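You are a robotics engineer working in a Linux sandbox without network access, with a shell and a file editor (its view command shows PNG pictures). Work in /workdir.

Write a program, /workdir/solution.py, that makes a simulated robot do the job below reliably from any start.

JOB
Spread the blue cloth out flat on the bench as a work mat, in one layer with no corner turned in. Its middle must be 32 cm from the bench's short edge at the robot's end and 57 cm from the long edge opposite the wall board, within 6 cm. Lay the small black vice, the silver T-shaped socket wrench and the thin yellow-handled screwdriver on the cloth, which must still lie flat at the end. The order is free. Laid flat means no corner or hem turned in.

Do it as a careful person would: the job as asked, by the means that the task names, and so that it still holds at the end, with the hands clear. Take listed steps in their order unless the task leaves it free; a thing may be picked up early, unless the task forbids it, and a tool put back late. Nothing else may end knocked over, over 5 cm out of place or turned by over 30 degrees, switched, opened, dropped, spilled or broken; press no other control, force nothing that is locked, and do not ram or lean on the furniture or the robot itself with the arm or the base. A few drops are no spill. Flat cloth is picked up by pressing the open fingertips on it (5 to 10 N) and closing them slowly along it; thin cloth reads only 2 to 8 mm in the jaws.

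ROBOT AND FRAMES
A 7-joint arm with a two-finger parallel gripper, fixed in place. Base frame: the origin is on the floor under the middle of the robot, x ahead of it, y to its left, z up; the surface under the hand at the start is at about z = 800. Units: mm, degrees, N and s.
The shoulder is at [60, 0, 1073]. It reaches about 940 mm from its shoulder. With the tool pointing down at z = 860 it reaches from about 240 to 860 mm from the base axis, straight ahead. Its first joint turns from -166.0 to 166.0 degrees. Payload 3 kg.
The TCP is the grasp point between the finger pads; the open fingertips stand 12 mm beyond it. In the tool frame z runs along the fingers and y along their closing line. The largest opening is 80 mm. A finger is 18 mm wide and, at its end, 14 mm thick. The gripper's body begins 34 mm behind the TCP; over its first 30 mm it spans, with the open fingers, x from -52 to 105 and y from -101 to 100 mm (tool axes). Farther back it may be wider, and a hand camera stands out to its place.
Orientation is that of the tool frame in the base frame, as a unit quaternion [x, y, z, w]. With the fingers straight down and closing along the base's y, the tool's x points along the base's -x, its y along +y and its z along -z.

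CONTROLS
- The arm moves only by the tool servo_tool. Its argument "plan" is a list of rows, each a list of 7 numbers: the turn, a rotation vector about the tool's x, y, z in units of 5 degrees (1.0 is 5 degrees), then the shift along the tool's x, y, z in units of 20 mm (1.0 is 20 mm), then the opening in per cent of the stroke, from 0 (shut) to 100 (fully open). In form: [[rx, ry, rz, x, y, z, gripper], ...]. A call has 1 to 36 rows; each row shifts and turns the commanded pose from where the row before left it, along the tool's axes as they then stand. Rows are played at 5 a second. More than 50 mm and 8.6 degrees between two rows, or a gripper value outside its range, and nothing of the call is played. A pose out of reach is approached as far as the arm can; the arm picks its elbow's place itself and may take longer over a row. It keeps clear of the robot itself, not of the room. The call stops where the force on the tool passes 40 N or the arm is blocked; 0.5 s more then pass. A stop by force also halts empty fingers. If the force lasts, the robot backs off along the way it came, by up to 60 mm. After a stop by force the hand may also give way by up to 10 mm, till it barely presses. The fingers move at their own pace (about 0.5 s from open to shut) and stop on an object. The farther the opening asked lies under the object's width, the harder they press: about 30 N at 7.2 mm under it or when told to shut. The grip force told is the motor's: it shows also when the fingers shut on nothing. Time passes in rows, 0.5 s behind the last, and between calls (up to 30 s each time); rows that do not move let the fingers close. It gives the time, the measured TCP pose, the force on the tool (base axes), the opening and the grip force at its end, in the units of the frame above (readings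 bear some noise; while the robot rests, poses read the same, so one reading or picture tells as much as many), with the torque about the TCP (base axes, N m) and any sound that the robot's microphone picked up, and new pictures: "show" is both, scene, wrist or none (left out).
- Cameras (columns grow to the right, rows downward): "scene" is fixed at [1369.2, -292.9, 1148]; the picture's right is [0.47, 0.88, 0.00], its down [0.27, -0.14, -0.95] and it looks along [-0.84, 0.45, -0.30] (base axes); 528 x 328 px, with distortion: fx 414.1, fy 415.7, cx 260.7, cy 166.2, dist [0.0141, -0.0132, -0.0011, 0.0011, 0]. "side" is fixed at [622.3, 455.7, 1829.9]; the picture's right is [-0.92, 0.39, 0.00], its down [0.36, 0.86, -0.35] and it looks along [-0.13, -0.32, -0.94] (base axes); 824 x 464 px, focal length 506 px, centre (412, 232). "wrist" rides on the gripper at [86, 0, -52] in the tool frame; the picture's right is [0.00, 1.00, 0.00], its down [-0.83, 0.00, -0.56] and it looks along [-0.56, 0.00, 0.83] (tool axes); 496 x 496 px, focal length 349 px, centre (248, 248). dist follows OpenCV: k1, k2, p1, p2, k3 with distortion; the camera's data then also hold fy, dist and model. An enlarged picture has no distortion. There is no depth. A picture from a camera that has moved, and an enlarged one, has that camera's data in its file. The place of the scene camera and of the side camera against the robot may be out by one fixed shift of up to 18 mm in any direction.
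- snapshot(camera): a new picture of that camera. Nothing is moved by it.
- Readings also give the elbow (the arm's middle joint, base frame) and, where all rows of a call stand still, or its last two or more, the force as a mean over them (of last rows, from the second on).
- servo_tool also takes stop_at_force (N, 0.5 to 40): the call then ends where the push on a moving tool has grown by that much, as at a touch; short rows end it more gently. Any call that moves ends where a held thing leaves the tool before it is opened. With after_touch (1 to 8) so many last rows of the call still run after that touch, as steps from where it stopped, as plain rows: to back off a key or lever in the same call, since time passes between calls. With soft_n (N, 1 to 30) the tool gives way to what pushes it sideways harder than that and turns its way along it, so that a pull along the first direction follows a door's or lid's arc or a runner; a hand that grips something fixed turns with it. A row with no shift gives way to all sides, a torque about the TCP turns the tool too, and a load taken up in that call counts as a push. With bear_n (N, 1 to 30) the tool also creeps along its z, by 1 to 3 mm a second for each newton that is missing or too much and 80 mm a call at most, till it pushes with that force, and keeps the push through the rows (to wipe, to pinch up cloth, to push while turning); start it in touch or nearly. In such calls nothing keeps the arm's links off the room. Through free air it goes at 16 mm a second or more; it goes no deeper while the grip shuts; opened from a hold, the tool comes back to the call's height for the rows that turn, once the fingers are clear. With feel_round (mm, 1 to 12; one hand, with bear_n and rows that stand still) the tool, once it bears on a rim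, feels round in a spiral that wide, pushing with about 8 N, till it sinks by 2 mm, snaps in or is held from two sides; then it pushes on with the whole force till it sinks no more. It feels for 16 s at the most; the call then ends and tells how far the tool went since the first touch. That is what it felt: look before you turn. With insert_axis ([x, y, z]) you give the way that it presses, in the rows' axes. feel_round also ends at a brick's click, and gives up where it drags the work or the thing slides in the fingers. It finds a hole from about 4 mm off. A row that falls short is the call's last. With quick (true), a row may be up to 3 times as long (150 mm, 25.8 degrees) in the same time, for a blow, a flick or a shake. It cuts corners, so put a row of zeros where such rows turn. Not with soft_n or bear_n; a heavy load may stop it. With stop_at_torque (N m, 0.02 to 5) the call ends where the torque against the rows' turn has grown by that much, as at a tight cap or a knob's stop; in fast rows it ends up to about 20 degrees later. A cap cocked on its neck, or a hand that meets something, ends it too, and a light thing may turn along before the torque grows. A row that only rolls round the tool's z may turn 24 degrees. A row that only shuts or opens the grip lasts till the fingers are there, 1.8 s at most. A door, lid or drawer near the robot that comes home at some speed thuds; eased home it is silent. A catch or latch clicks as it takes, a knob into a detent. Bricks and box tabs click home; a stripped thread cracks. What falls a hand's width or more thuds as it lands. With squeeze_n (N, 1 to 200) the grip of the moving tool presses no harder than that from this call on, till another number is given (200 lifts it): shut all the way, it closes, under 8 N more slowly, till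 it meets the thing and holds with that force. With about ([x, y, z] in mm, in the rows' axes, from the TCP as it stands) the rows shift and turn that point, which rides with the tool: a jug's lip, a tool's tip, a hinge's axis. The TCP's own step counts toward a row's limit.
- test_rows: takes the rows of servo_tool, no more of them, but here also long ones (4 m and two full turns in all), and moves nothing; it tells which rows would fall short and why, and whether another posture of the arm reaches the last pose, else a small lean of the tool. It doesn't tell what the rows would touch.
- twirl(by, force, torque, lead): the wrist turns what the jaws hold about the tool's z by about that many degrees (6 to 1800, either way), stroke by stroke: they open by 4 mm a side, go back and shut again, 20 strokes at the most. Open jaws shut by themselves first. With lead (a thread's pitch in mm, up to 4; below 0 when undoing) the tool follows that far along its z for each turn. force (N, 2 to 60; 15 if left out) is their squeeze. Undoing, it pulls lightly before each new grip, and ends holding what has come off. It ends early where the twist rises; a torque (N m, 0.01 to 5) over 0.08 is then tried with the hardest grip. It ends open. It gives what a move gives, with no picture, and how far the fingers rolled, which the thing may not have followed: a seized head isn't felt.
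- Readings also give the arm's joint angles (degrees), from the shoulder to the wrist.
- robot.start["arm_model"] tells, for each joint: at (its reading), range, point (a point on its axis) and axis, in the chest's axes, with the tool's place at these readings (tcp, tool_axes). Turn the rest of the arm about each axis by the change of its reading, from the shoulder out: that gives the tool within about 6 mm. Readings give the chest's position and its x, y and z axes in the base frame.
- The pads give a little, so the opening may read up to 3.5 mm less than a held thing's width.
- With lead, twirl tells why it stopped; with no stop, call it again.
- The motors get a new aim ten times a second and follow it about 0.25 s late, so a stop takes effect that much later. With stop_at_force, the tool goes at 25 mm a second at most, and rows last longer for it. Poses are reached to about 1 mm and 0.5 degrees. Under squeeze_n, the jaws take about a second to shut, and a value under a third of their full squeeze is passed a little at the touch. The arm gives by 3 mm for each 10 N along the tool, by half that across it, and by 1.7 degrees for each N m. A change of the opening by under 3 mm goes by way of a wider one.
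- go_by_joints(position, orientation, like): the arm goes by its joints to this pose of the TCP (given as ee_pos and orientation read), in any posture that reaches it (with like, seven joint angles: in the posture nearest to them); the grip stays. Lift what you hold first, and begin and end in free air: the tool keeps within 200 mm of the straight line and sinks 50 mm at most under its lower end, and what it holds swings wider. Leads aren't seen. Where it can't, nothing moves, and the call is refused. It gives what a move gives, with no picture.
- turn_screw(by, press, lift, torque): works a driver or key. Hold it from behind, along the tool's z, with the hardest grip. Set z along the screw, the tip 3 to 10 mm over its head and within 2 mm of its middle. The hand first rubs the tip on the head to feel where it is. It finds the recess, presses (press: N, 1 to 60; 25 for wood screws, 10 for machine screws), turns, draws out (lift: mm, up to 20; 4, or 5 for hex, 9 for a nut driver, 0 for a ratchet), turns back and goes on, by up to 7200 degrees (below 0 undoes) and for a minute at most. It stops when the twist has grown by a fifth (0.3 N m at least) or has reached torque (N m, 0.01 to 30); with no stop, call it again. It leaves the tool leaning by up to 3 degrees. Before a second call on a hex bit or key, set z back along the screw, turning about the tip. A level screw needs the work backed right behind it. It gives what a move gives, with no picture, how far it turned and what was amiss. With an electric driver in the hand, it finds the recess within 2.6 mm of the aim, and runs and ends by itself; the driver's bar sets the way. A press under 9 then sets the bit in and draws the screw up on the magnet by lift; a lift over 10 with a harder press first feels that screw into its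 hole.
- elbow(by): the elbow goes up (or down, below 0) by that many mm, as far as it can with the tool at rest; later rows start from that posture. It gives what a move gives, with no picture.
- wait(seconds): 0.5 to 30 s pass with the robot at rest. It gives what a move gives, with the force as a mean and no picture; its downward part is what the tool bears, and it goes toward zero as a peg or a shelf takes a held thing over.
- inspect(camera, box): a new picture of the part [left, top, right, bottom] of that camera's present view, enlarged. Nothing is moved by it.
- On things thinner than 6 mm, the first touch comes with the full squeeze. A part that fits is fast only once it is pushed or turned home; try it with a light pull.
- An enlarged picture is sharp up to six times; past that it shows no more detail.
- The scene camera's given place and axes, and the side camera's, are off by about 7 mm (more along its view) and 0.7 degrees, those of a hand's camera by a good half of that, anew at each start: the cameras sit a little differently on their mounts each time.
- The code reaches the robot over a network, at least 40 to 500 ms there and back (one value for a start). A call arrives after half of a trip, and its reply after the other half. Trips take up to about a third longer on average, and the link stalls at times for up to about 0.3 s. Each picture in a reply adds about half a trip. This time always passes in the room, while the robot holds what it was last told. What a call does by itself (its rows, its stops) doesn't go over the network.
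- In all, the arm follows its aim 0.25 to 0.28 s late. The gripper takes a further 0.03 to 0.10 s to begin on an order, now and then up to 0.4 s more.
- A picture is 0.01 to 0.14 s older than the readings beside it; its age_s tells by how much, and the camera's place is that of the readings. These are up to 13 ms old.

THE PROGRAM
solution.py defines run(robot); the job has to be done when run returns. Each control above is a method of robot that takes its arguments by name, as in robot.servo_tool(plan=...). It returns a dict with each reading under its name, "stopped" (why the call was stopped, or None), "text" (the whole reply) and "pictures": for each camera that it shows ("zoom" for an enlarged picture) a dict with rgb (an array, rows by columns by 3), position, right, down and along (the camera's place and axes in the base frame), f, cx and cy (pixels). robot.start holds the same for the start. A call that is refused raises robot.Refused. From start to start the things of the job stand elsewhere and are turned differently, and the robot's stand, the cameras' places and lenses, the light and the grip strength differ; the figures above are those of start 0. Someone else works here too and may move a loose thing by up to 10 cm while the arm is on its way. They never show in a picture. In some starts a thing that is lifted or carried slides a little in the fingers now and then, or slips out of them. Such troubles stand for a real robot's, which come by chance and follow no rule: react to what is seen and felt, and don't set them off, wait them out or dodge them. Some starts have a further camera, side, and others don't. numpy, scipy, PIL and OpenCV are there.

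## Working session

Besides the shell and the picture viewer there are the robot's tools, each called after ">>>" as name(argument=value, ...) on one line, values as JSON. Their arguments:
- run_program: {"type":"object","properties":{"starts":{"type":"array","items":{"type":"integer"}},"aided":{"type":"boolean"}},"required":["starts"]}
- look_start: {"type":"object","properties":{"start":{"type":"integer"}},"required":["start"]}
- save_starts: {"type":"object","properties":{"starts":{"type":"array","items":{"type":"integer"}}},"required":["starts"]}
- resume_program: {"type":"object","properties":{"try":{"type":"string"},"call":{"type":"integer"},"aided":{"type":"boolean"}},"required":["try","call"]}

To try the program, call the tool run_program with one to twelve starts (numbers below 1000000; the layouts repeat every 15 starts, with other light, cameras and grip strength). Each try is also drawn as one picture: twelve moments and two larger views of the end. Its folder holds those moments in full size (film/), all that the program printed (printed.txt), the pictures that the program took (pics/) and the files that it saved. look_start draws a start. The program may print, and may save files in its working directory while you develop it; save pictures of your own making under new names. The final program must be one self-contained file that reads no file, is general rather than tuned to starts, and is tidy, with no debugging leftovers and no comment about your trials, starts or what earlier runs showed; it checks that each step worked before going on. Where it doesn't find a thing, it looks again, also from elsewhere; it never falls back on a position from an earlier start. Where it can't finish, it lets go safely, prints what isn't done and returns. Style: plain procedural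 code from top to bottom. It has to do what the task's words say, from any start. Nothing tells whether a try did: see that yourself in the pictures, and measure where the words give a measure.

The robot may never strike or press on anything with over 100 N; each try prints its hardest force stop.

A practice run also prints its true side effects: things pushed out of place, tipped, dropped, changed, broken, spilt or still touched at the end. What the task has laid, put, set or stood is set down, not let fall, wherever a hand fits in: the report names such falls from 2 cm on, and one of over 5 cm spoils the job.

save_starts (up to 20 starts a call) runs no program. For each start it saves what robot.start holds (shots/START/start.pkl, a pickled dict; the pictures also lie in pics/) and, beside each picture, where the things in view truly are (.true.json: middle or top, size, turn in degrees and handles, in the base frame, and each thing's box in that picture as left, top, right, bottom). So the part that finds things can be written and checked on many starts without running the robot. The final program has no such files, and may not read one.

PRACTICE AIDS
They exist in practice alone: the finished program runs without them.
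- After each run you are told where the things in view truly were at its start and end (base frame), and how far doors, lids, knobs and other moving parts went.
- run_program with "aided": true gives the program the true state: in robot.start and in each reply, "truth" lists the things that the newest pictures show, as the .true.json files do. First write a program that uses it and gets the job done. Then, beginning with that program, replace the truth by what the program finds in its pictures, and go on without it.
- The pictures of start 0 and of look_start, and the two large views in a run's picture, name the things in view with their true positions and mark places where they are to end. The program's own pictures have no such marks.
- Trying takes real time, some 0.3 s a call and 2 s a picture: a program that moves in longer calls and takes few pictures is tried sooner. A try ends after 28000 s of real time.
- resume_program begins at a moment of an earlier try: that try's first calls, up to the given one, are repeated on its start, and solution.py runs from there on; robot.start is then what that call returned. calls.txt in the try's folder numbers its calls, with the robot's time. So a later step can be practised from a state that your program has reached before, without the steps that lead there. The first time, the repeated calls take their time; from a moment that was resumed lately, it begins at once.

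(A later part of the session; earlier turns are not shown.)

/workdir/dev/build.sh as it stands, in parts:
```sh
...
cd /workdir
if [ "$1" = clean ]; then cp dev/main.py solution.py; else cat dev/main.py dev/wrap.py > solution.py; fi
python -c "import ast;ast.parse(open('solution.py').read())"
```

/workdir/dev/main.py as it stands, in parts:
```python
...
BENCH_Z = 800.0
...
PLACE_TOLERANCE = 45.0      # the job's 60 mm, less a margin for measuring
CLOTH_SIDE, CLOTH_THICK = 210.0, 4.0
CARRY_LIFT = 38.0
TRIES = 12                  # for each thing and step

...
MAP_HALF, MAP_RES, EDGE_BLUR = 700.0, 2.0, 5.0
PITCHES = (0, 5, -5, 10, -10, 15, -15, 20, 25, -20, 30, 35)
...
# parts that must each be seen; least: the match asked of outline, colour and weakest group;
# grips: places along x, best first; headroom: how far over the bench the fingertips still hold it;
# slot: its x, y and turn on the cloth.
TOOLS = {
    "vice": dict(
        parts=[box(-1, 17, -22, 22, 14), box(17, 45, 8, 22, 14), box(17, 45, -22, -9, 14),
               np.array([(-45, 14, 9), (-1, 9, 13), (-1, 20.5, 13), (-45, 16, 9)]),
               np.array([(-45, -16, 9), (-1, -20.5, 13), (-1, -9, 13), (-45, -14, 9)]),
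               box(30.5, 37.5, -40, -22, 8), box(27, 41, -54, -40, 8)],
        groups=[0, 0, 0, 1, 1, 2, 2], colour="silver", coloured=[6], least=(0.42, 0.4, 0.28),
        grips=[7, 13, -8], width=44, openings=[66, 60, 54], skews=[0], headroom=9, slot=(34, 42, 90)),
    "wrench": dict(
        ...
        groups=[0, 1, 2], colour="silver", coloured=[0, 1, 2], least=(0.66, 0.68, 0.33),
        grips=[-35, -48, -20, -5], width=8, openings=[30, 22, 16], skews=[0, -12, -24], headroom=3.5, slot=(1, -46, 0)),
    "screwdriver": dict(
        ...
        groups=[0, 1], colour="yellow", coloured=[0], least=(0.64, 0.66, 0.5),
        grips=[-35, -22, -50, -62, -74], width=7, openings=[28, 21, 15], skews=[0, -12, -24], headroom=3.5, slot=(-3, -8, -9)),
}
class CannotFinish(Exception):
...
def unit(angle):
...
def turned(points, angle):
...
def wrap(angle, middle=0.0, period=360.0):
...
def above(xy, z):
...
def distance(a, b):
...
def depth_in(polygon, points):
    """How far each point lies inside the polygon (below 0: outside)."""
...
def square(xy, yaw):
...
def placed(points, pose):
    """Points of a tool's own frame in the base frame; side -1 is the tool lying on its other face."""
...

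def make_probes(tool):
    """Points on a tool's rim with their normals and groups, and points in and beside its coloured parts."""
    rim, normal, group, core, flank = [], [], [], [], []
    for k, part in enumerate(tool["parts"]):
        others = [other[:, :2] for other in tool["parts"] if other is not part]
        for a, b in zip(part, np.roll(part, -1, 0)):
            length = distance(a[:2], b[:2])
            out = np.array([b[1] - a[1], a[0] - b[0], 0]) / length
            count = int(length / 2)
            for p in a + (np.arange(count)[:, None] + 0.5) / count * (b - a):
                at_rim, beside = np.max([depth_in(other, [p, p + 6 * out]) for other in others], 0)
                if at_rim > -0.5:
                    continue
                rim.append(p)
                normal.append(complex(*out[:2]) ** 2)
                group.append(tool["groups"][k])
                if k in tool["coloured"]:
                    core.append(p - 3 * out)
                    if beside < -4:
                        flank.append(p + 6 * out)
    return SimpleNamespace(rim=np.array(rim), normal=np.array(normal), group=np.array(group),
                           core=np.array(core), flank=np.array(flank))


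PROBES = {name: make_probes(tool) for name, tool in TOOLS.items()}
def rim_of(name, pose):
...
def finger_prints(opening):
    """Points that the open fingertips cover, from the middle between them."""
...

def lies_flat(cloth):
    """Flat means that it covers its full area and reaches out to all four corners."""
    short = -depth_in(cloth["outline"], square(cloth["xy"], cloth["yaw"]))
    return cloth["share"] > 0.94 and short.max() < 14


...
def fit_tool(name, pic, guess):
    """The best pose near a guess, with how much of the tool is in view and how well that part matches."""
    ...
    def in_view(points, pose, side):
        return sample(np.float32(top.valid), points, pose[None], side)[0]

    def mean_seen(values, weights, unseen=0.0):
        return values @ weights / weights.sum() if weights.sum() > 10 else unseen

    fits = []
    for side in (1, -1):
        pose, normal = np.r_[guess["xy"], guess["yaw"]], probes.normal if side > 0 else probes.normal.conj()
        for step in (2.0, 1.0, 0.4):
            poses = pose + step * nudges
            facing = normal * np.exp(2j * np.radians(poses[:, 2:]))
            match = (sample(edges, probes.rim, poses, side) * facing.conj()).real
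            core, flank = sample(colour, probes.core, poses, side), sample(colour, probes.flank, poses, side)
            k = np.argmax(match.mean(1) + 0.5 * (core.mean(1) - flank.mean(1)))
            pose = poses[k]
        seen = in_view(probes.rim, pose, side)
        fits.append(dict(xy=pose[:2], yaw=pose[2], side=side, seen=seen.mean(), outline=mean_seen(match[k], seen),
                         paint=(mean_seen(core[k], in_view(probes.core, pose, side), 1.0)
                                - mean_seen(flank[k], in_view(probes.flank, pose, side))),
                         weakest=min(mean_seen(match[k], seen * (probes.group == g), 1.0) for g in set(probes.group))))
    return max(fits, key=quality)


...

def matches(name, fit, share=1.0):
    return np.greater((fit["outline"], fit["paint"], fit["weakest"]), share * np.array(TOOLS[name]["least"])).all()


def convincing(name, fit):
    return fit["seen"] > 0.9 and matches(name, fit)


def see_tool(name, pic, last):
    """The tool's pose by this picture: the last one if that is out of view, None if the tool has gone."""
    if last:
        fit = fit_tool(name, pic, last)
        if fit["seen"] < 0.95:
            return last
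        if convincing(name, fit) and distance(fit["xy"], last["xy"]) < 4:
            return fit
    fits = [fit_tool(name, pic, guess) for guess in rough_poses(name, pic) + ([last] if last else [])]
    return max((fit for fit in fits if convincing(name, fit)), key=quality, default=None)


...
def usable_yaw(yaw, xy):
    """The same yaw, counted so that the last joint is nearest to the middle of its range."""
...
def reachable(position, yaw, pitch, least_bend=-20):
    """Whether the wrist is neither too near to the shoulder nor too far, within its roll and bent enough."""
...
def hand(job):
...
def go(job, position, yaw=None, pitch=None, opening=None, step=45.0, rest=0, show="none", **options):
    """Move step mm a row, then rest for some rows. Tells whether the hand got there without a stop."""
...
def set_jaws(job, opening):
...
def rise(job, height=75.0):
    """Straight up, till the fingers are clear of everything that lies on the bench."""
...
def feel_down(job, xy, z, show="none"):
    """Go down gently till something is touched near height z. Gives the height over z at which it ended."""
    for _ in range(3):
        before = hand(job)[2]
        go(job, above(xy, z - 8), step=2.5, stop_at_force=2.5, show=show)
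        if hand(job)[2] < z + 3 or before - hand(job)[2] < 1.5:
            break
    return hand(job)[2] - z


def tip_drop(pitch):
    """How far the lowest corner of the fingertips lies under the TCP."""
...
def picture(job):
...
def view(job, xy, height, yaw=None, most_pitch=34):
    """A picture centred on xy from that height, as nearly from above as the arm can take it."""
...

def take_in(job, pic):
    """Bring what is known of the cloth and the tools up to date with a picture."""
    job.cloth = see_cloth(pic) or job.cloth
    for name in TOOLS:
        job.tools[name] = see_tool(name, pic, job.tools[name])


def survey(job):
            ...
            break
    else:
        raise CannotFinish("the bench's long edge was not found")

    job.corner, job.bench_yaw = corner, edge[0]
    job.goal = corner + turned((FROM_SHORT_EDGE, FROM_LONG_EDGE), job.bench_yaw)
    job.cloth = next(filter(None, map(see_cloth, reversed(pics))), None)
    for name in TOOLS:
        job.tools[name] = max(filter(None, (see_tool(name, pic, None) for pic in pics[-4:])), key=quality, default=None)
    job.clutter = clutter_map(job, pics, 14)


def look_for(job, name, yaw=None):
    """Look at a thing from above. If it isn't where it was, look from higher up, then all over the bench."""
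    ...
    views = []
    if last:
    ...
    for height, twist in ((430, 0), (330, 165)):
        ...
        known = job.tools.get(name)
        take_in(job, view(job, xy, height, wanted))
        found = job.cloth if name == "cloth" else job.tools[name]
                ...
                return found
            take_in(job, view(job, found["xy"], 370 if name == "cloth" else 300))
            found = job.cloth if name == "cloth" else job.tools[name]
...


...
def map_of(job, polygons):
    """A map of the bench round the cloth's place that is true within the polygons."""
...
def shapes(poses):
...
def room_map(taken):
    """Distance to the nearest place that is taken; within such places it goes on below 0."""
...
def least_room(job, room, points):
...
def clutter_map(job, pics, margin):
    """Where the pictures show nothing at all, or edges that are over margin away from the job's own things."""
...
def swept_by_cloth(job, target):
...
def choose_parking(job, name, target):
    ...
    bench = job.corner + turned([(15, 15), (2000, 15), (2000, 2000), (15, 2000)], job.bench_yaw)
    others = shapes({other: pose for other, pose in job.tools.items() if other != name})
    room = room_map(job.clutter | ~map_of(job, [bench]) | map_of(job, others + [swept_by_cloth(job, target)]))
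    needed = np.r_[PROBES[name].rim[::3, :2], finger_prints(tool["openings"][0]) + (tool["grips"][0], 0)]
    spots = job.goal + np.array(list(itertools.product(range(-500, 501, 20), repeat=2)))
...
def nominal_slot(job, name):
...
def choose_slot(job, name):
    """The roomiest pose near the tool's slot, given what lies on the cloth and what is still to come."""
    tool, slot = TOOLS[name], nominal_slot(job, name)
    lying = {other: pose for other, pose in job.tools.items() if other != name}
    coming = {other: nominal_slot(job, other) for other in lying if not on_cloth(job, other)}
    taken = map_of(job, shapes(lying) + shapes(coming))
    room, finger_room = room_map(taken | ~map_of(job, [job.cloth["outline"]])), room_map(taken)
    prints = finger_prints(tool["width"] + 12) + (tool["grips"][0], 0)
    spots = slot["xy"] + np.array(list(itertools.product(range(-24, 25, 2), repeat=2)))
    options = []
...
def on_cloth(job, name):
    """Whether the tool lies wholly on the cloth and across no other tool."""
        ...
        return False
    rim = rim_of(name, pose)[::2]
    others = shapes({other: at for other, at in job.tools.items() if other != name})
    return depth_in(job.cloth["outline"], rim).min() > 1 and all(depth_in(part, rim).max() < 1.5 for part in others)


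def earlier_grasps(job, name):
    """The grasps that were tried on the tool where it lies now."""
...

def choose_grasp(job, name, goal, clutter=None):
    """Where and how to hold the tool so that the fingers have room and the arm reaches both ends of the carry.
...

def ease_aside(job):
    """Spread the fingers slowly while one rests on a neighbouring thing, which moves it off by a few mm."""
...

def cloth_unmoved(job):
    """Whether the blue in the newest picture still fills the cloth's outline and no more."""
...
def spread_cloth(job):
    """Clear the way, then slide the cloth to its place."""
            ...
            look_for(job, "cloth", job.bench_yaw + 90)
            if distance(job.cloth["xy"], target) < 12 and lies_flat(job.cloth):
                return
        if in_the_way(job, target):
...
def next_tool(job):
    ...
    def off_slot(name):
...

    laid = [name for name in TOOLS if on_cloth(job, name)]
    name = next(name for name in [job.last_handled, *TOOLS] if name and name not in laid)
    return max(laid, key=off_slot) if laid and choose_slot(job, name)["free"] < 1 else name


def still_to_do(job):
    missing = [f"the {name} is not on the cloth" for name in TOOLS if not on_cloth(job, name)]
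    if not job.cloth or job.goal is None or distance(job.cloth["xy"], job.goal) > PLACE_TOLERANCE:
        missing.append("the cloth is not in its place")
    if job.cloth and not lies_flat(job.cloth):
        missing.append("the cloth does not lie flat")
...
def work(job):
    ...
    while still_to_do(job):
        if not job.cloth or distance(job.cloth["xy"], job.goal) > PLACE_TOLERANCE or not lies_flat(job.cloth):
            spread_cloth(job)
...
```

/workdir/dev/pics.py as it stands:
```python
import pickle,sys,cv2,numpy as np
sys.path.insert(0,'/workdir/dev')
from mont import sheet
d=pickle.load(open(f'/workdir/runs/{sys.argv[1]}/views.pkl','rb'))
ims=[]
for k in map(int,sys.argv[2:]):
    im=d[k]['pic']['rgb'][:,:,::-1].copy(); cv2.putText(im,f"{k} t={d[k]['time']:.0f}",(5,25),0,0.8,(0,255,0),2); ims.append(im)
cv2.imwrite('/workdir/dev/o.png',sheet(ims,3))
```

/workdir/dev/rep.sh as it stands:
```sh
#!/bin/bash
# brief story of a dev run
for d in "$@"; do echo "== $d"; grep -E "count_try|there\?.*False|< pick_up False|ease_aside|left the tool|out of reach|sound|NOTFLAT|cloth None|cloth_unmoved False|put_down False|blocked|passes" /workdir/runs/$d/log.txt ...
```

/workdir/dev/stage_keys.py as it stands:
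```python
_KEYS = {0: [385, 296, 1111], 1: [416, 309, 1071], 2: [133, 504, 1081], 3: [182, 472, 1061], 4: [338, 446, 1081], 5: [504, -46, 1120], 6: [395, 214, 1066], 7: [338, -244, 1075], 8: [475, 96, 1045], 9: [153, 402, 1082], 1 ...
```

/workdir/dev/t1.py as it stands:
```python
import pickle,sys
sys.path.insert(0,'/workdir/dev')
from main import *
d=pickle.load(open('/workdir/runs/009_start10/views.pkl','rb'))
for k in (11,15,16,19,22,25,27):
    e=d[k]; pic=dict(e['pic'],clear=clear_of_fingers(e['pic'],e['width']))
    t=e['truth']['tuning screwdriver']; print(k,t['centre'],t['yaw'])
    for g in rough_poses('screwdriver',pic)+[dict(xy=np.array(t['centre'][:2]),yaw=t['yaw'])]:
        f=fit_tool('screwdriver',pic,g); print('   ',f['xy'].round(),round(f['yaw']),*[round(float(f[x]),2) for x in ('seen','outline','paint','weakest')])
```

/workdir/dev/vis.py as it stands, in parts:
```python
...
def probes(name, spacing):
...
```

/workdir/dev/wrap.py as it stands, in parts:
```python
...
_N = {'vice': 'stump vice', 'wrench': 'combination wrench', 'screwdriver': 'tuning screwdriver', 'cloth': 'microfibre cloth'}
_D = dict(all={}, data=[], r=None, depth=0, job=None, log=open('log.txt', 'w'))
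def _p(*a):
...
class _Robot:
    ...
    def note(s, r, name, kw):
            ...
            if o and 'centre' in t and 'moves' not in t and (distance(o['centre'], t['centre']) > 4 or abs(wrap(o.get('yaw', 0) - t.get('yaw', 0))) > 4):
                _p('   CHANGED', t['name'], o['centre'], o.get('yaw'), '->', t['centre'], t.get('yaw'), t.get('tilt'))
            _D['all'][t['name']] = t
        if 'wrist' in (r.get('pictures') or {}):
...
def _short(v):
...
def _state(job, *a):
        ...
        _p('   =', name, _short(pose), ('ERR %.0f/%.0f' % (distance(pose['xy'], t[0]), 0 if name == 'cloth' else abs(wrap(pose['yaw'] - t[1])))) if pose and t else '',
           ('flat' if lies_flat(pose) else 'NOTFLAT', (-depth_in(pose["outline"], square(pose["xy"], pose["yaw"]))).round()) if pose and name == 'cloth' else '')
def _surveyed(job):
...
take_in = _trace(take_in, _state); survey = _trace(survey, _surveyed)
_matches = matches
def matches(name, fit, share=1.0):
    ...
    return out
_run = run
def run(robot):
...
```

View /workdir/dev/o.png

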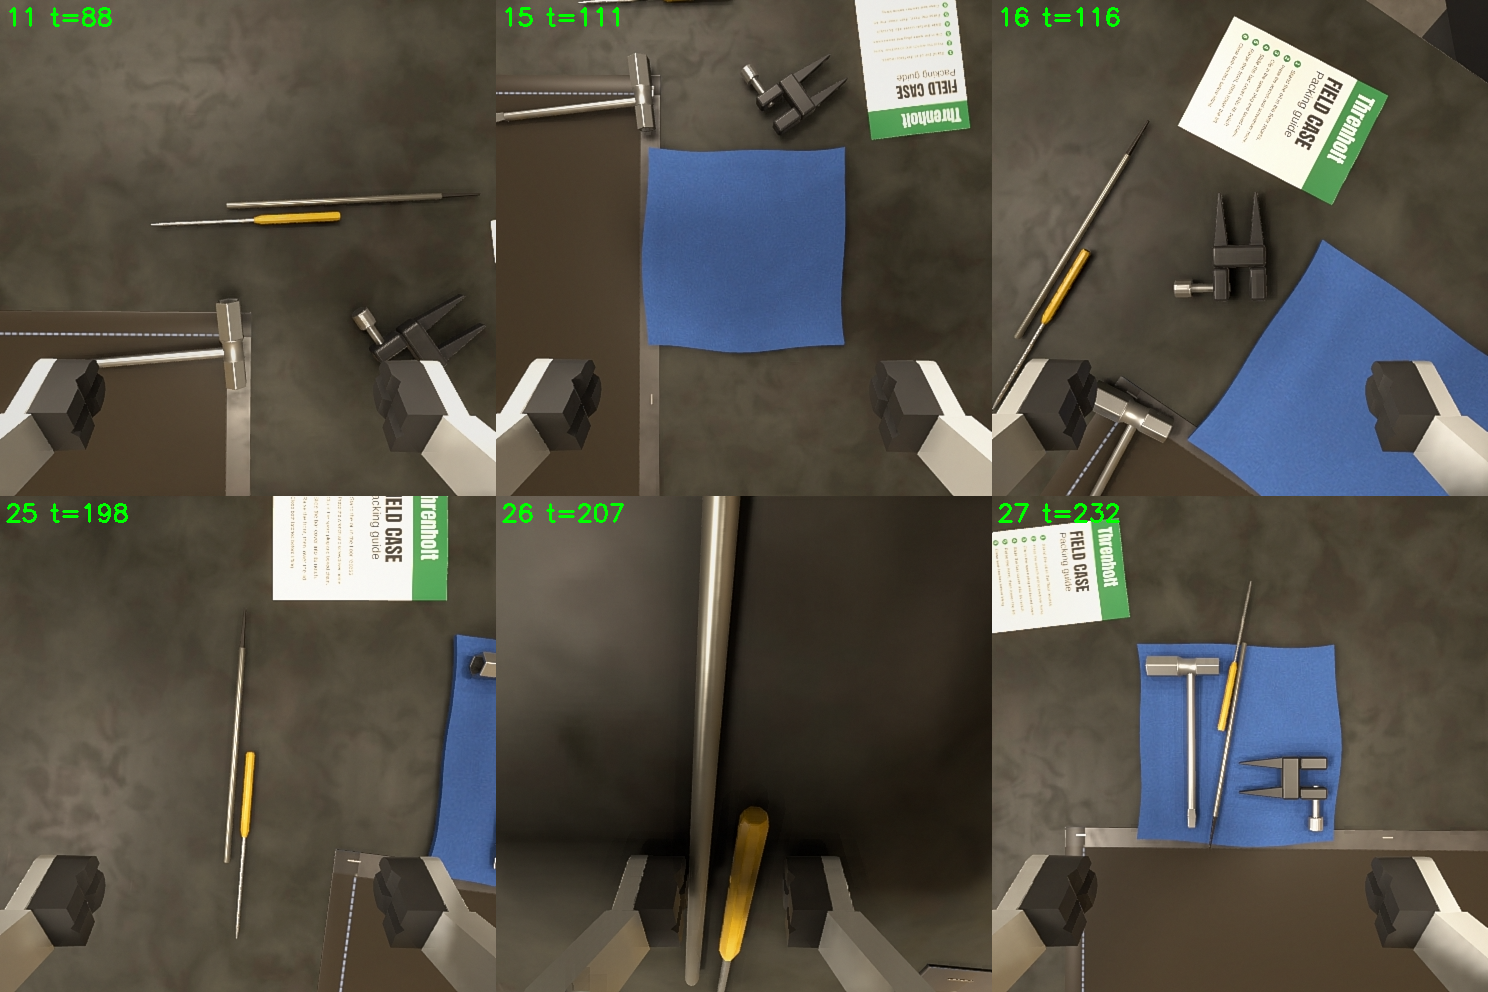

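```bash
cd /workdir; sed 's/  */ /g' runs/009_start5/log.txt | grep -E "= cloth|pic [0-9]|STAGE|count_try|left the" | cut -c1-130 | grep -B1 -E "NOTFLAT|STAGE|count_try|left" | head -50; sed -n 610,628p dev/main.py
```

```text
 20.0 = cloth {xy=(595.9,8.1) yaw=43.2 share=1.02} ERR 1/0 ('flat', array([5., 1., 4., 7.]))
 20.0 STAGE 5
 20.0 > count_try move the vice out of the cloth's way
--
 58.0 = cloth {xy=(595.9,8.1) yaw=43.2 share=1.02} ERR 1/0 ('flat', array([5., 1., 4., 7.]))
 58.0 > count_try move the vice out of the cloth's way
--
 70.6 = cloth {xy=(595.9,8.1) yaw=43.2 share=1.02} ERR 1/0 ('flat', array([5., 1., 4., 7.]))
 70.6 > count_try move the vice out of the cloth's way
--
 83.0 = cloth {xy=(595.9,8.1) yaw=43.2 share=1.02} ERR 1/0 ('flat', array([5., 1., 4., 7.]))
 83.0 > count_try move the vice out of the cloth's way
--
 109.5 = cloth {xy=(595.5,8.0) yaw=43.2 share=1.02} ERR 2/0 ('flat', array([5., 1., 4., 7.]))
 109.5 > count_try lay the cloth flat in its place
--
 180.2 = cloth {xy=(407.7,-390.2) yaw=-44.9 share=1.01} ERR 1/0 ('flat', array([7., 5., 2., 4.]))
 180.2 STAGE done
 180.2 > count_try lay the vice on the cloth
--
 200.5 = cloth {xy=(407.9,-390.1) yaw=-44.6 share=1.01} ERR 1/0 ('flat', array([8., 6., 1., 5.]))
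 200.5 > count_try lay the vice on the cloth
--
 218.2 = cloth {xy=(408.0,-389.9) yaw=-44.6 share=1.01} ERR 2/0 ('flat', array([8., 6., 1., 5.]))
 218.2 > count_try lay the vice on the cloth
--
 246.1 pic 38
 246.1 = cloth {xy=(407.1,-389.9) yaw=-44.4 share=1.00} ERR 2/0 ('NOTFLAT', array([16., 5., 2., 5.]))
 246.1 > count_try move the vice out of the cloth's way
--
 271.0 = cloth {xy=(407.7,-390.7) yaw=-44.5 share=1.00} ERR 1/0 ('flat', array([8., 6., 1., 6.]))
 271.0 > count_try move the wrench out of the cloth's way
--
 287.8 = cloth {xy=(407.7,-390.7) yaw=-44.5 share=1.00} ERR 1/0 ('flat', array([8., 6., 1., 6.]))
 287.8 > count_try move the wrench out of the cloth's way
--
 311.7 = cloth {xy=(407.7,-390.7) yaw=-44.5 share=1.00} ERR 1/0 ('flat', array([8., 6., 1., 6.]))
 311.7 > count_try move the screwdriver out of the cloth's way
--
 326.9 = cloth {xy=(407.7,-390.7) yaw=-44.5 share=1.00} ERR 1/0 ('flat', array([8., 6., 1., 6.]))
 326.9 > count_try move the screwdriver out of the cloth's way
--
 356.4 = cloth {xy=(405.7,-389.7) yaw=-43.9 share=1.01} ERR 3/0 ('flat', array([7., 6., 2., 5.]))
 356.4 > count_try lay the vice on the cloth
--
 381.2 = cloth {xy=(405.6,-389.3) yaw=-44.0 share=1.01} ERR 2/0 ('flat', array([8., 5., 1., 5.]))
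 381.2 > count_try lay the wrench on the cloth
--
 404.4 = cloth {xy=(405.7,-389.4) yaw=-43.9 share=1.01} ERR 2/0 ('flat', array([8., 6., 2., 5.]))
 404.4 > count_try lay the screwdriver on the cloth
# ---------------------------------------------------------------- choosing places

def cells(job, points):
    return (np.asarray(points) - job.goal + MAP_HALF) / MAP_RES


def map_of(job, polygons):
    """A map of the bench round the cloth's place that is true within the polygons."""
    mask = np.zeros((int(2 * MAP_HALF / MAP_RES) + 1,) * 2, np.uint8)
    for polygon in polygons:
        cv2.fillPoly(mask, [np.int32(np.rint(cells(job, polygon)))], 1)
    return mask > 0


def shapes(poses):
    return [placed(part, pose) for name, pose in poses.items() if pose for part in TOOLS[name]["parts"]]


def room_map(taken):
```

```bash
cd /workdir; sed 's/  */ /g' runs/009_start5/log.txt | awk '$1>180 && $1<247' | grep -E "servo_tool|CHANGED|pic [0-9]|there|< pick|< put|< feel|choose_slot \{" | cut -c1-170 | tail -42; python dev/pics.py 009_start5 29 32 35 37 38 41
```

```text
 205.3 . servo_tool 14 [252.4, -543.4, 1009.0] F [0.4, -0.4, 0.6] w 79.9 J [-55, 23, -28, 100, 36, 86, 39] 
 205.3 pic 33
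 205.3 < choose_slot {xy=(479.6,-382.1) yaw=45.4 side=1 free=3.4}
 208.2 . servo_tool 5 [289.9, -503.3, 880.6] F [0.1, 0.0, -0.2] w 65.8 J [-34, 20, -31, 126, 17, 37, 56] 
 209.1 . servo_tool 1 [293.6, -502.5, 838.4] F [0.8, 0.2, -1.0] w 65.8 J [-38, 26, -26, 126, 20, 33, 54] 
 212.3 . servo_tool 14 {'stop_at_force': 2.5} [292.9, -504.8, 812.5] F [-0.9, 1.1, 0.0] w 65.8 J [-40, 29, -24, 124, 23, 31, 52] stopped in row 12: the force on the tool 
 212.3 < feel_down 0.50
 213.3 . servo_tool 1 [291.0, -503.5, 813.3] F [-0.1, -0.1, -0.3] w 65.8 J [-40, 29, -24, 125, 23, 30, 52] 
 213.3 pic 34
 213.3 there? vice {xy=(285.8,-510.7) yaw=45.7 side=-1 seen=0.62 outline=0.52 paint=1.00 weakest=0.03} False
 213.3 < pick_up False
 214.7 . servo_tool 3 [291.2, -501.0, 875.9] F [-0.5, 0.1, 0.6] w 65.8 J [-35, 20, -30, 127, 17, 36, 56] 
 218.2 . servo_tool 14 [438.5, -421.6, 1078.6] F [0.8, 0.4, 0.4] w 79.8 J [-37, 28, -14, 77, 3, 110, -6] 
 218.2 pic 35
 218.2 < choose_slot {xy=(477.7,-383.9) yaw=45.4 side=1 free=3.5}
 218.2 < choose_slot {xy=(477.7,-383.9) yaw=45.4 side=1 free=3.5}
 222.8 . servo_tool 14 [254.5, -543.9, 1009.3] F [0.1, -0.4, -0.2] w 79.8 J [-53, 23, -31, 100, 37, 87, 39] 
 222.8 pic 36
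 222.8 < choose_slot {xy=(477.7,-383.9) yaw=45.4 side=1 free=3.5}
 225.8 . servo_tool 5 [284.0, -509.7, 881.9] F [-0.3, -0.3, 0.9] w 59.8 J [-32, 21, -34, 126, 19, 38, 53] 
 226.7 . servo_tool 1 [285.4, -507.1, 837.6] F [0.6, -0.9, 0.9] w 59.8 J [-35, 27, -30, 125, 24, 33, 50] 
 230.0 . servo_tool 14 {'stop_at_force': 2.5} [287.9, -503.8, 812.2] F [-0.5, -1.0, 0.7] w 59.8 J [-36, 30, -28, 125, 27, 31, 49] stopped in row 13: the force on the tool
 230.0 < feel_down 0.20
 230.9 . servo_tool 1 [286.1, -506.8, 813.5] F [-0.4, 0.0, -0.1] w 59.8 J [-36, 30, -28, 125, 27, 31, 49] 
 230.9 pic 37
 230.9 there? vice {xy=(285.0,-510.9) yaw=46.1 side=1 seen=0.64 outline=0.53 paint=1.00 weakest=0.17} True
 232.3 . servo_tool 2 [286.8, -507.1, 813.5] F [0.4, 0.3, 0.1] w 43.8 J [-36, 30, -28, 124, 27, 31, 49] 
 233.6 . servo_tool 3 [287.2, -507.9, 850.8] F [-1.3, -0.6, -1.1] w 43.8 J [-34, 25, -31, 125, 23, 35, 51] 
 233.6 CHANGED stump vice [282.0, -513.0, 808.0] -43.0 -> [282.0, -514.0, 845.0] -43.0 0
 233.6 < pick_up True
 235.9 . servo_tool 8 [480.8, -378.3, 851.7] F [-0.3, -0.1, -2.1] w 43.8 J [-13, 26, -28, 123, 20, 36, 79] 
 235.9 CHANGED stump vice [282.0, -514.0, 845.0] -43.0 -> [475.0, -384.0, 846.0] -45.0 0
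 236.8 . servo_tool 1 [484.0, -379.0, 839.1] F [0.1, -0.8, -2.8] w 43.8 J [-14, 28, -27, 122, 22, 34, 78] 
 236.8 CHANGED stump vice [475.0, -384.0, 846.0] -45.0 -> [479.0, -384.0, 834.0] -45.0 0
 239.6 . servo_tool 12 {'stop_at_force': 2.5} [482.8, -379.9, 817.9] F [-0.2, 0.5, -1.6] w 43.8 J [-16, 30, -25, 122, 24, 32, 76] stopped in row 10: the force on the tool
 239.6 CHANGED stump vice [479.0, -384.0, 834.0] -45.0 -> [477.0, -385.0, 812.0] -45.0 0
 239.6 < feel_down 0.40
 241.1 . servo_tool 2 [482.8, -380.0, 817.6] F [-0.3, 0.2, 0.2] w 55.5 J [-16, 30, -25, 122, 24, 32, 76] 
 241.1 < put_down True
 242.4 . servo_tool 3 [482.9, -378.2, 876.8] F [-0.1, 0.0, -0.7] w 55.5 J [-12, 23, -30, 123, 18, 38, 80] 
 246.1 . servo_tool 15 [438.5, -419.9, 1078.6] F [-0.1, -0.2, 0.3] w 80.2 J [-32, 28, -20, 78, 5, 109, -8] 
 246.1 pic 38
```

View /workdir/dev/o.png

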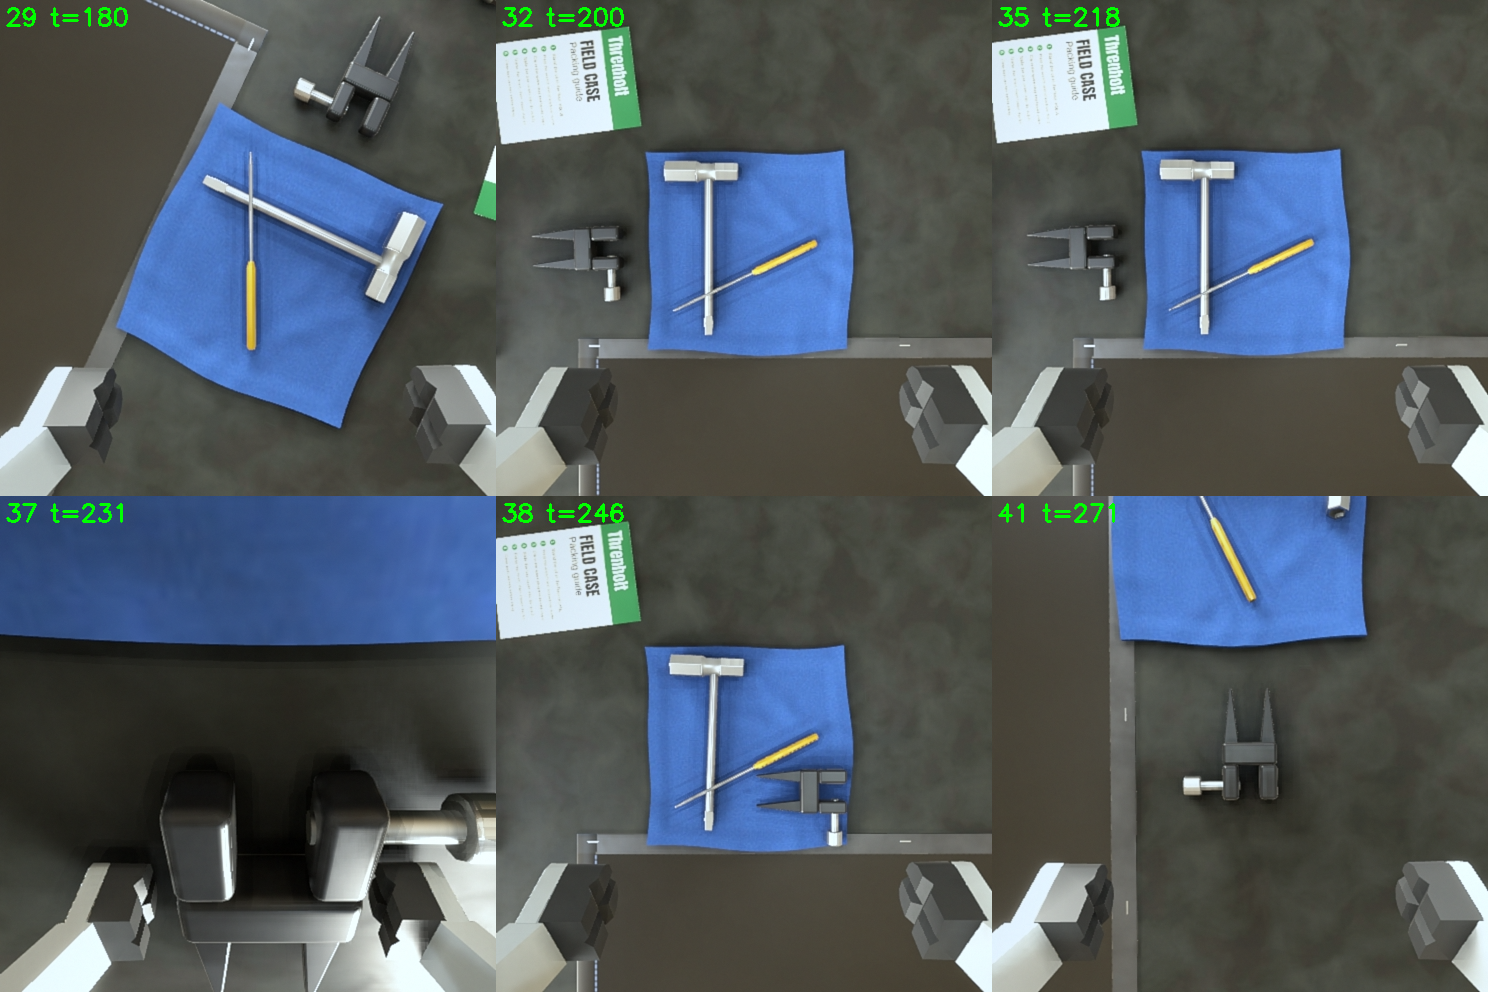

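```bash
cd /workdir; cp dev/main.py dev/main_v1.py; python - <<'E'
s=open('dev/main.py').read()
def rep(a,b):
    global s
    assert s.count(a)==1,(s.count(a),a)
    s=s.replace(a,b)
rep('''# grips: places along x, best first; headroom: how far over the bench the fingertips still hold it;
# slot: its x, y and turn on the cloth.
''','''# grips: places along x, each with its width in the jaws and a cost; headroom: how far over the bench
# the fingertips still hold it; tilt: how far its point is raised for laying, so as not to pierce
# the cloth; slot: its x, y and turn on the cloth.
''')
rep('''        grips=[7, 13, -8], width=44, openings=[66, 60, 54], skews=[0], headroom=9, slot=(34, 42, 90)),''',
'''        grips=[(7, 44, 0), (13, 44, 5), (-8, 43, 25)],
        openings=[66, 60, 54], skews=[0], headroom=9, tilt=0, slot=(34, 42, 90)),''')
rep('''        grips=[-35, -48, -20, -5], width=8, openings=[30, 22, 16], skews=[0, -12, -24], headroom=3.5, slot=(1, -46, 0)),''',
'''        grips=[(-35, 7.3, 0), (-48, 7.3, 22), (-20, 7.3, 22), (-5, 7.3, 35)],
        openings=[30, 22, 16], skews=[0, -12, -24], headroom=3.5, tilt=1, slot=(1, -46, 0)),''')
rep('''        grips=[-35, -22, -50, -62, -74], width=7, openings=[28, 21, 15], skews=[0, -12, -24], headroom=3.5, slot=(-3, -8, -9)),''',
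'''        grips=[(-35, 6.2, 0), (-22, 6.2, 3), (-68, 6.2, 5), (15, 2.4, 10), (40, 2.4, 12), (65, 2.4, 14)],
        openings=[28, 21, 15], skews=[0, -12, -24], headroom=3.5, tilt=4, slot=(-3, -8, -9)),''')
rep('''def lies_flat(cloth):
    """Flat means that it covers its full area and reaches out to all four corners."""
    short = -depth_in(cloth["outline"], square(cloth["xy"], cloth["yaw"]))
    return cloth["share"] > 0.94 and short.max() < 14
''','''def lies_flat(cloth, tools):
    """Flat means that it covers its full area and reaches out to every corner that no tool hides."""
    corners = square(cloth["xy"], cloth["yaw"])
    reached = [depth_in(cloth["outline"], corners) > -14] + [depth_in(part, corners) > -22 for part in shapes(tools)]
    return cloth["share"] > 0.94 and np.any(reached, 0).all()
''')
rep('''def shapes(poses):
    return [placed(part, pose) for name, pose in poses.items() if pose for part in TOOLS[name]["parts"]]


''','')
rep('''def make_probes(tool):''','''def shapes(poses, without=None):
    return [placed(part, pose) for name, pose in poses.items() if pose and name != without
            for part in TOOLS[name]["parts"]]


def make_probes(tool):''')
rep('''    others = shapes({other: pose for other, pose in job.tools.items() if other != name})
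    room = room_map(job.clutter | ~map_of(job, [bench]) | map_of(job, others + [swept_by_cloth(job, target)]))
    needed = np.r_[PROBES[name].rim[::3, :2], finger_prints(tool["openings"][0]) + (tool["grips"][0], 0)]''',
'''    taken = map_of(job, shapes(job.tools, name) + [swept_by_cloth(job, target)])
    room = room_map(job.clutter | ~map_of(job, [bench]) | taken)
    needed = np.r_[PROBES[name].rim[::3, :2], finger_prints(tool["openings"][0]) + (tool["grips"][0][0], 0)]''')
rep('''    lying = {other: pose for other, pose in job.tools.items() if other != name}
    coming = {other: nominal_slot(job, other) for other in lying if not on_cloth(job, other)}
    taken = map_of(job, shapes(lying) + shapes(coming))''','''    coming = {other: nominal_slot(job, other) for other in TOOLS if not on_cloth(job, other)}
    taken = map_of(job, shapes(job.tools, name) + shapes(coming, name))''')
rep('''    prints = finger_prints(tool["width"] + 12) + (tool["grips"][0], 0)
''','''    grip, width, _ = tool["grips"][0]
    prints = finger_prints(width + RELEASE) + (grip, 0)
''')
rep('''    rim = rim_of(name, pose)[::2]
    others = shapes({other: at for other, at in job.tools.items() if other != name})
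    return depth_in(job.cloth["outline"], rim).min() > 1 and all(depth_in(part, rim).max() < 1.5 for part in others)
''','''    rim = rim_of(name, pose)[::2]
    return (depth_in(job.cloth["outline"], rim).min() > 1
            and all(depth_in(part, rim).max() < 1.5 for part in shapes(job.tools, name)))
''')
rep('CARRY_LIFT = 38.0\n','CARRY_LIFT, RELEASE = 38.0, 12.0\n')
rep('''        pose, normal = np.r_[guess["xy"], guess["yaw"]], probes.normal if side > 0 else probes.normal.conj()
''','''        pose, normal = np.r_[guess["xy"], guess["yaw"]], probes.normal if side > 0 else probes.normal.conj()
        seen_at_first = in_view(probes.rim, pose, side)
''')
rep('''        seen = in_view(probes.rim, pose, side)
''','''        seen = np.minimum(in_view(probes.rim, pose, side), seen_at_first)
''')
rep('''def matches(name, fit, share=1.0):
    return np.greater((fit["outline"], fit["paint"], fit["weakest"]), share * np.array(TOOLS[name]["least"])).all()


def convincing(name, fit):
    return fit["seen"] > 0.9 and matches(name, fit)


def see_tool(name, pic, last):
    """The tool's pose by this picture: the last one if that is out of view, None if the tool has gone."""
''','''def convincing(name, fit):
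    return fit["seen"] > 0.9 and np.greater((fit["outline"], fit["paint"], fit["weakest"]), TOOLS[name]["least"]).all()


def still_there(name, pic, pose):
    """Whether a picture from close by, in which the fingers hide much, shows the tool at that pose."""
    fit = fit_tool(name, pic, pose)
    return np.greater((fit["outline"], fit["paint"]), 0.65 * np.array(TOOLS[name]["least"][:2])).all()


def see_tool(name, pic, last=None, afresh=False):
    """The tool's pose by this picture: the last one if that is out of view, None if the tool has gone."""
''')
rep('''        if convincing(name, fit) and distance(fit["xy"], last["xy"]) < 4:''','''        if convincing(name, fit) and distance(fit["xy"], last["xy"]) < 4 and not afresh:''')
rep('''def take_in(job, pic):''','''def take_in(job, pic, sought):''')
rep('''see_tool(name, pic, job.tools[name])''','''see_tool(name, pic, job.tools[name], afresh=name == sought)''')
rep('''see_tool(name, pic, None) for pic''','''see_tool(name, pic) for pic''')
rep('''take_in(job, view(job, xy, height, wanted))''','''take_in(job, view(job, xy, height, wanted), name)''')
rep('''370 if name == "cloth" else 300))''','''370 if name == "cloth" else 300), name)''')
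rep('step=2.5, stop_at_force=2.5','step=1.5, stop_at_force=2.5')
a=s.index('def choose_grasp('); b=s.index('def cloth_unmoved(')
s=s[:a]+'''def choose_grasp(job, name, goal, clutter):
    """Where and how to hold the tool so that the fingers have room and the arm reaches both ends of the carry.

    At the limit of the wrist's roll, thin tools are taken askew: the jaws turn them as they shut.
    Clutter may be mere marks on the bench, so it counts for little until a grasp has failed.
    """
    tool, pose, earlier = TOOLS[name], job.tools[name], earlier_grasps(job, name)
    room, clutter_room = room_map(map_of(job, shapes(job.tools, name))), room_map(clutter) + EDGE_BLUR
    options = []
    for (grip, width, reluctance), flip, skew in itertools.product(tool["grips"], (0, 180), tool["skews"]):
        start, end = (at["xy"] + grip * unit(at["yaw"]) for at in (pose, goal))
        yaws = usable_yaw(pose["yaw"] + flip + skew, start), usable_yaw(goal["yaw"] + flip, end)
        tilt = tool["tilt"] if flip else -tool["tilt"]
        pitch = next((pitch for pitch in PITCHES if reachable(above(start, BENCH_Z + 13), yaws[0], pitch)
                      and reachable(above(end, BENCH_Z + 17), yaws[1], pitch + tilt)), None)
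        for opening in () if pitch is None else tool["openings"][:1 if skew else None]:
            prints, end_prints = start + turned(finger_prints(opening), yaws[0]), finger_prints(width + RELEASE)
            cost = (reluctance + 1.5 * (tool["openings"][0] - opening) + abs(pitch) + 3 * abs(skew)
                    + (abs(yaws[0] - job.yaw) + abs(yaws[1] - yaws[0])) / 30
                    - 40 * np.clip(least_room(job, room, prints), -3, 2)
                    - (30 if earlier else 4) * np.clip(least_room(job, clutter_room, prints), -3, 2)
                    - 4 * np.clip(least_room(job, room, end + turned(end_prints, yaws[1])), -3, 2)
                    + sum(12 * (other.width == width) + 10 * (other.grip == grip) for other in earlier))
            options.append(SimpleNamespace(cost=cost, start=start, end=end, yaws=yaws, flip=flip, grip=grip,
                                           pitches=(pitch, pitch + tilt), width=width, opening=opening))
    return min(options, key=lambda option: option.cost, default=None)


# ---------------------------------------------------------------- handling

def support_z(job, xy):
    return BENCH_Z + (CLOTH_THICK if job.cloth and depth_in(job.cloth["outline"], [xy])[0] > -5 else 0)


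def holds(job, grasp):
    """Whether the jaws hold the tool, and nothing along with it."""
    return abs(job.reply["gripper_width"] - grasp.width) < 1.8 + 0.04 * grasp.width


def pick_up(job, name, grasp):
    """Close the fingers on the tool just over what it lies on, if it is still there, and lift it."""
    support = support_z(job, grasp.start)
    touch_z = support + tip_drop(grasp.pitches[0])
    job.tried.append((job.tools[name]["xy"], grasp))
    if not (go(job, above(grasp.start, touch_z + 70), grasp.yaws[0], grasp.pitches[0], grasp.opening)
            and go(job, above(grasp.start, touch_z + 27))):
        return False
    landed = feel_down(job, grasp.start, touch_z)
    go(job, above(grasp.start, hand(job)[2] + (2.0 if support > BENCH_Z else 1.0)), show="wrist")
    if landed > TOOLS[name]["headroom"] or not still_there(name, picture(job), job.tools[name]):
        return False
    set_jaws(job, 0)
    if not holds(job, grasp):
        set_jaws(job, grasp.opening)
        return False
    job.held, job.held_over = grasp, hand(job)[2] - support
    return go(job, above(grasp.start, hand(job)[2] + CARRY_LIFT), step=13) and holds(job, grasp)


def put_down(job, xy, insist=True):
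    """Lower what is held till it rests and let go. Unless insisting, keep it if it lands on something high."""
    rest_z = support_z(job, xy) + job.held_over
    if holds(job, job.held) and hand(job)[2] > rest_z + 24:
        go(job, above(xy, rest_z + 22), step=13)
    if holds(job, job.held) and feel_down(job, xy, rest_z) > 14 and not insist and holds(job, job.held):
        return False
    set_jaws(job, min(80, job.reply["gripper_width"] + RELEASE))
    job.held = None
    return True


def carry(job, name, choose_goal):
    """One try at moving a tool. The next look shows how it went."""
    grasp = choose_grasp(job, name, choose_goal(), job.clutter) if job.tools[name] else None
    pose = look_for(job, name, grasp and grasp.yaws[0])
    grasp = choose_grasp(job, name, choose_goal(), clutter_map(job, [picture(job)], 7))
    if not grasp:
        raise CannotFinish(f"the {name} is out of reach")
    if pick_up(job, name, grasp):
        height = hand(job)[2]
        arrived = go(job, above(grasp.end, height), grasp.yaws[1], grasp.pitches[1], step=30)
        if arrived and not put_down(job, grasp.end, insist=False):
            go(job, above(grasp.end, height), step=13)
            go(job, above(grasp.start, height), grasp.yaws[0], grasp.pitches[0], step=30)
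        yaw = job.yaw - grasp.flip
        job.tools[name] = pose = dict(pose, xy=hand(job)[:2] - grasp.grip * unit(yaw), yaw=yaw)
    if job.held:
        put_down(job, hand(job)[:2])
    job.lost_at[name] = pose
    rise(job)


'''+s[b:]
rep('lies_flat(job.cloth):\n                return','lies_flat(job.cloth, job.tools):\n                return')
rep('''    laid = [name for name in TOOLS if on_cloth(job, name)]
    name = next(name for name in [job.last_handled, *TOOLS] if name and name not in laid)
    return max(laid, key=off_slot) if laid and choose_slot(job, name)["free"] < 1 else name
''','''    name = next(name for name in [job.last_handled, *TOOLS] if name and not on_cloth(job, name))
    astray = [other for other in TOOLS if on_cloth(job, other) and off_slot(other) > 15]
    return max(astray, key=off_slot) if astray and choose_slot(job, name)["free"] < 7 else name
''')
rep('if job.cloth and not lies_flat(job.cloth):','if job.cloth and not lies_flat(job.cloth, job.tools):')
rep('''        if not job.cloth or distance(job.cloth["xy"], job.goal) > PLACE_TOLERANCE or not lies_flat(job.cloth):''',
'''        if not (cloth_in_place(job) and lies_flat(job.cloth, job.tools)):''')
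rep('''    if not job.cloth or job.goal is None or distance(job.cloth["xy"], job.goal) > PLACE_TOLERANCE:''','''    if not cloth_in_place(job):''')
rep('''def still_to_do(job):''','''def cloth_in_place(job):
    return job.cloth and distance(job.cloth["xy"], job.goal) < PLACE_TOLERANCE


def still_to_do(job):''')
open('dev/main.py','w').write(s)

w=open('dev/wrap.py').read()
w=w.replace(' ease_aside ',' ').replace("lies_flat(pose) else","lies_flat(pose, job.tools) else")
a=w.index('_matches = matches'); b=w.index('_run = run')
w=w[:a]+'''_still = still_there
def still_there(name, pic, pose):
    out = _still(name, pic, pose)
    _p('there?', name, _short(fit_tool(name, pic, pose)), out)
    return out
'''+w[b:]
w=w.replace("""'->', t['centre'], t.get('yaw'), t.get('tilt'))""","""'->', t['centre'], t.get('yaw'), t.get('tilt'))
            if o and t['name'] == _N['cloth'] and abs(o['top_z'] - t['top_z']) > 1.5: _p('   CLOTHTOP', o['top_z'], '->', t['top_z'])""")
open('dev/wrap.py','w').write(w)
E
sed -i 's/|ease_aside|/|CLOTHTOP|STAGE|/' dev/rep.sh
cat > dev/stage.py <<'E'

_survey0 = survey
def _B(job, x, y): return job.goal + turned((x, y), job.bench_yaw)
def _put(job, name, x, y, yaw, n=4):
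    for _ in range(n):
        goal = lambda: dict(job.tools[name], xy=_B(job, x, y), yaw=job.bench_yaw + yaw)
        job.tried.clear()
        carry(job, name, goal); look_for(job, name)
        if distance(job.tools[name]['xy'], _B(job, x, y)) < 10: break
def _drag(job, start, end, yaw0, yaw1):
    go(job, above(start, 900), yaw0, 0, 80); go(job, above(start, 838)); feel_down(job, start, 816)
    go(job, above(end, hand(job)[2]), yaw1, step=10, bear_n=4); rise(job)
def survey(job):
    _survey0(job)
    p = job.robot.start['ee_pos']; k = min(_KEYS, key=lambda s: distance(_KEYS[s], p)); A = job.bench_yaw
    _p('STAGE', k); S = TOOLS['screwdriver']
    if k in (10, 9):     # screwdriver hard by the file
        _put(job, 'screwdriver', 70, -222, 3 if k == 10 else 0)
        go(job, above(_B(job, 60, -195), 880), A + 90, 0, 0); go(job, above(_B(job, 60, -195), 830)); feel_down(job, _B(job, 60, -195), 812)
        go(job, above(_B(job, 60, -233 if k == 10 else -242), hand(job)[2] + 1.2), step=4); rise(job); look_for(job, 'screwdriver')
    if k == 2:      # tools in each other's way on the cloth
        spread_cloth(job)
        c = turned(job.cloth['xy'] - job.goal, -A)
        _put(job, 'vice', c[0], c[1] - 10, 30)
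    if k == 5:      # screwdriver across the wrench
        spread_cloth(job)
        c = turned(job.cloth['xy'] - job.goal, -A)
        _put(job, 'wrench', c[0], c[1] - 40, 0)
        _put(job, 'screwdriver', c[0] + 25, c[1] - 5, -65)
    if k == 3:      # lay the screwdriver again and again, at last point first
        spread_cloth(job)
        c = turned(job.cloth['xy'] - job.goal, -A)
        for i, tilt in enumerate([4, 4, 4, 4, 4, 4, 0, 0, -2, -2, -4, -4, -6, -6]):
            S['tilt'] = tilt; _p('STAGE tilt', tilt)
            _put(job, 'screwdriver', c[0] + (i * 7) % 17 - 8, c[1] - 50 + (i * 37) % 100, (i * 11) % 30 - 15, 1)
            _p('STAGE top', _D['all'][_N['cloth']]['top_z'])
            if _D['all'][_N['cloth']]['top_z'] > 808: raise CannotFinish('pierced')
        S['tilt'] = 4
    job.tries.clear(); job.tried.clear()
    _p('STAGE done')
E
cd dev; cat main.py wrap.py stage_keys.py stage.py > ../solution.py; python -m pyflakes main.py 2>/dev/null; python -c "import ast;ast.parse(open('../solution.py').read())"; python t1.py | head -20
```

```text
11 [642.0, 294.0, 803.0] 48.0
    [644. 296.] 48 1.0 0.88 0.98 0.87
    [589. 228.] 233 1.0 0.73 0.86 0.72
    [546. 412.] 132 1.0 0.51 0.05 0.5
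    [542. 392.] 137 1.0 0.47 -0.0 0.44
    [626. 449.] 229 0.5 0.85 1.0 0.85
    [648. 432.] 216 0.89 0.35 0.11 0.12
    [644. 296.] 48 1.0 0.88 0.98 0.87
15 [642.0, 294.0, 803.0] 48.0
    [629. 448.] 53 0.91 0.88 -0.0 0.85
    [486. 470.] 133 1.0 0.77 -0.06 0.72
    [439. 517.] 316 1.0 0.68 -0.07 0.57
    [331. 324.] 315 1.0 0.62 -0.0 0.43
    [397. 565.] 312 0.99 0.49 0.13 0.33
    [404. 558.] 312 0.97 0.51 0.12 0.35
    [636. 300.] 43 0.15 0.62 0.0 0.63
16 [642.0, 294.0, 803.0] 48.0
    [590. 225.] 232 1.0 0.79 0.88 0.79
    [645. 294.] 47 0.49 0.83 0.96 0.84
    [471. 341.] 224 1.0 0.64 -0.0 0.45
```

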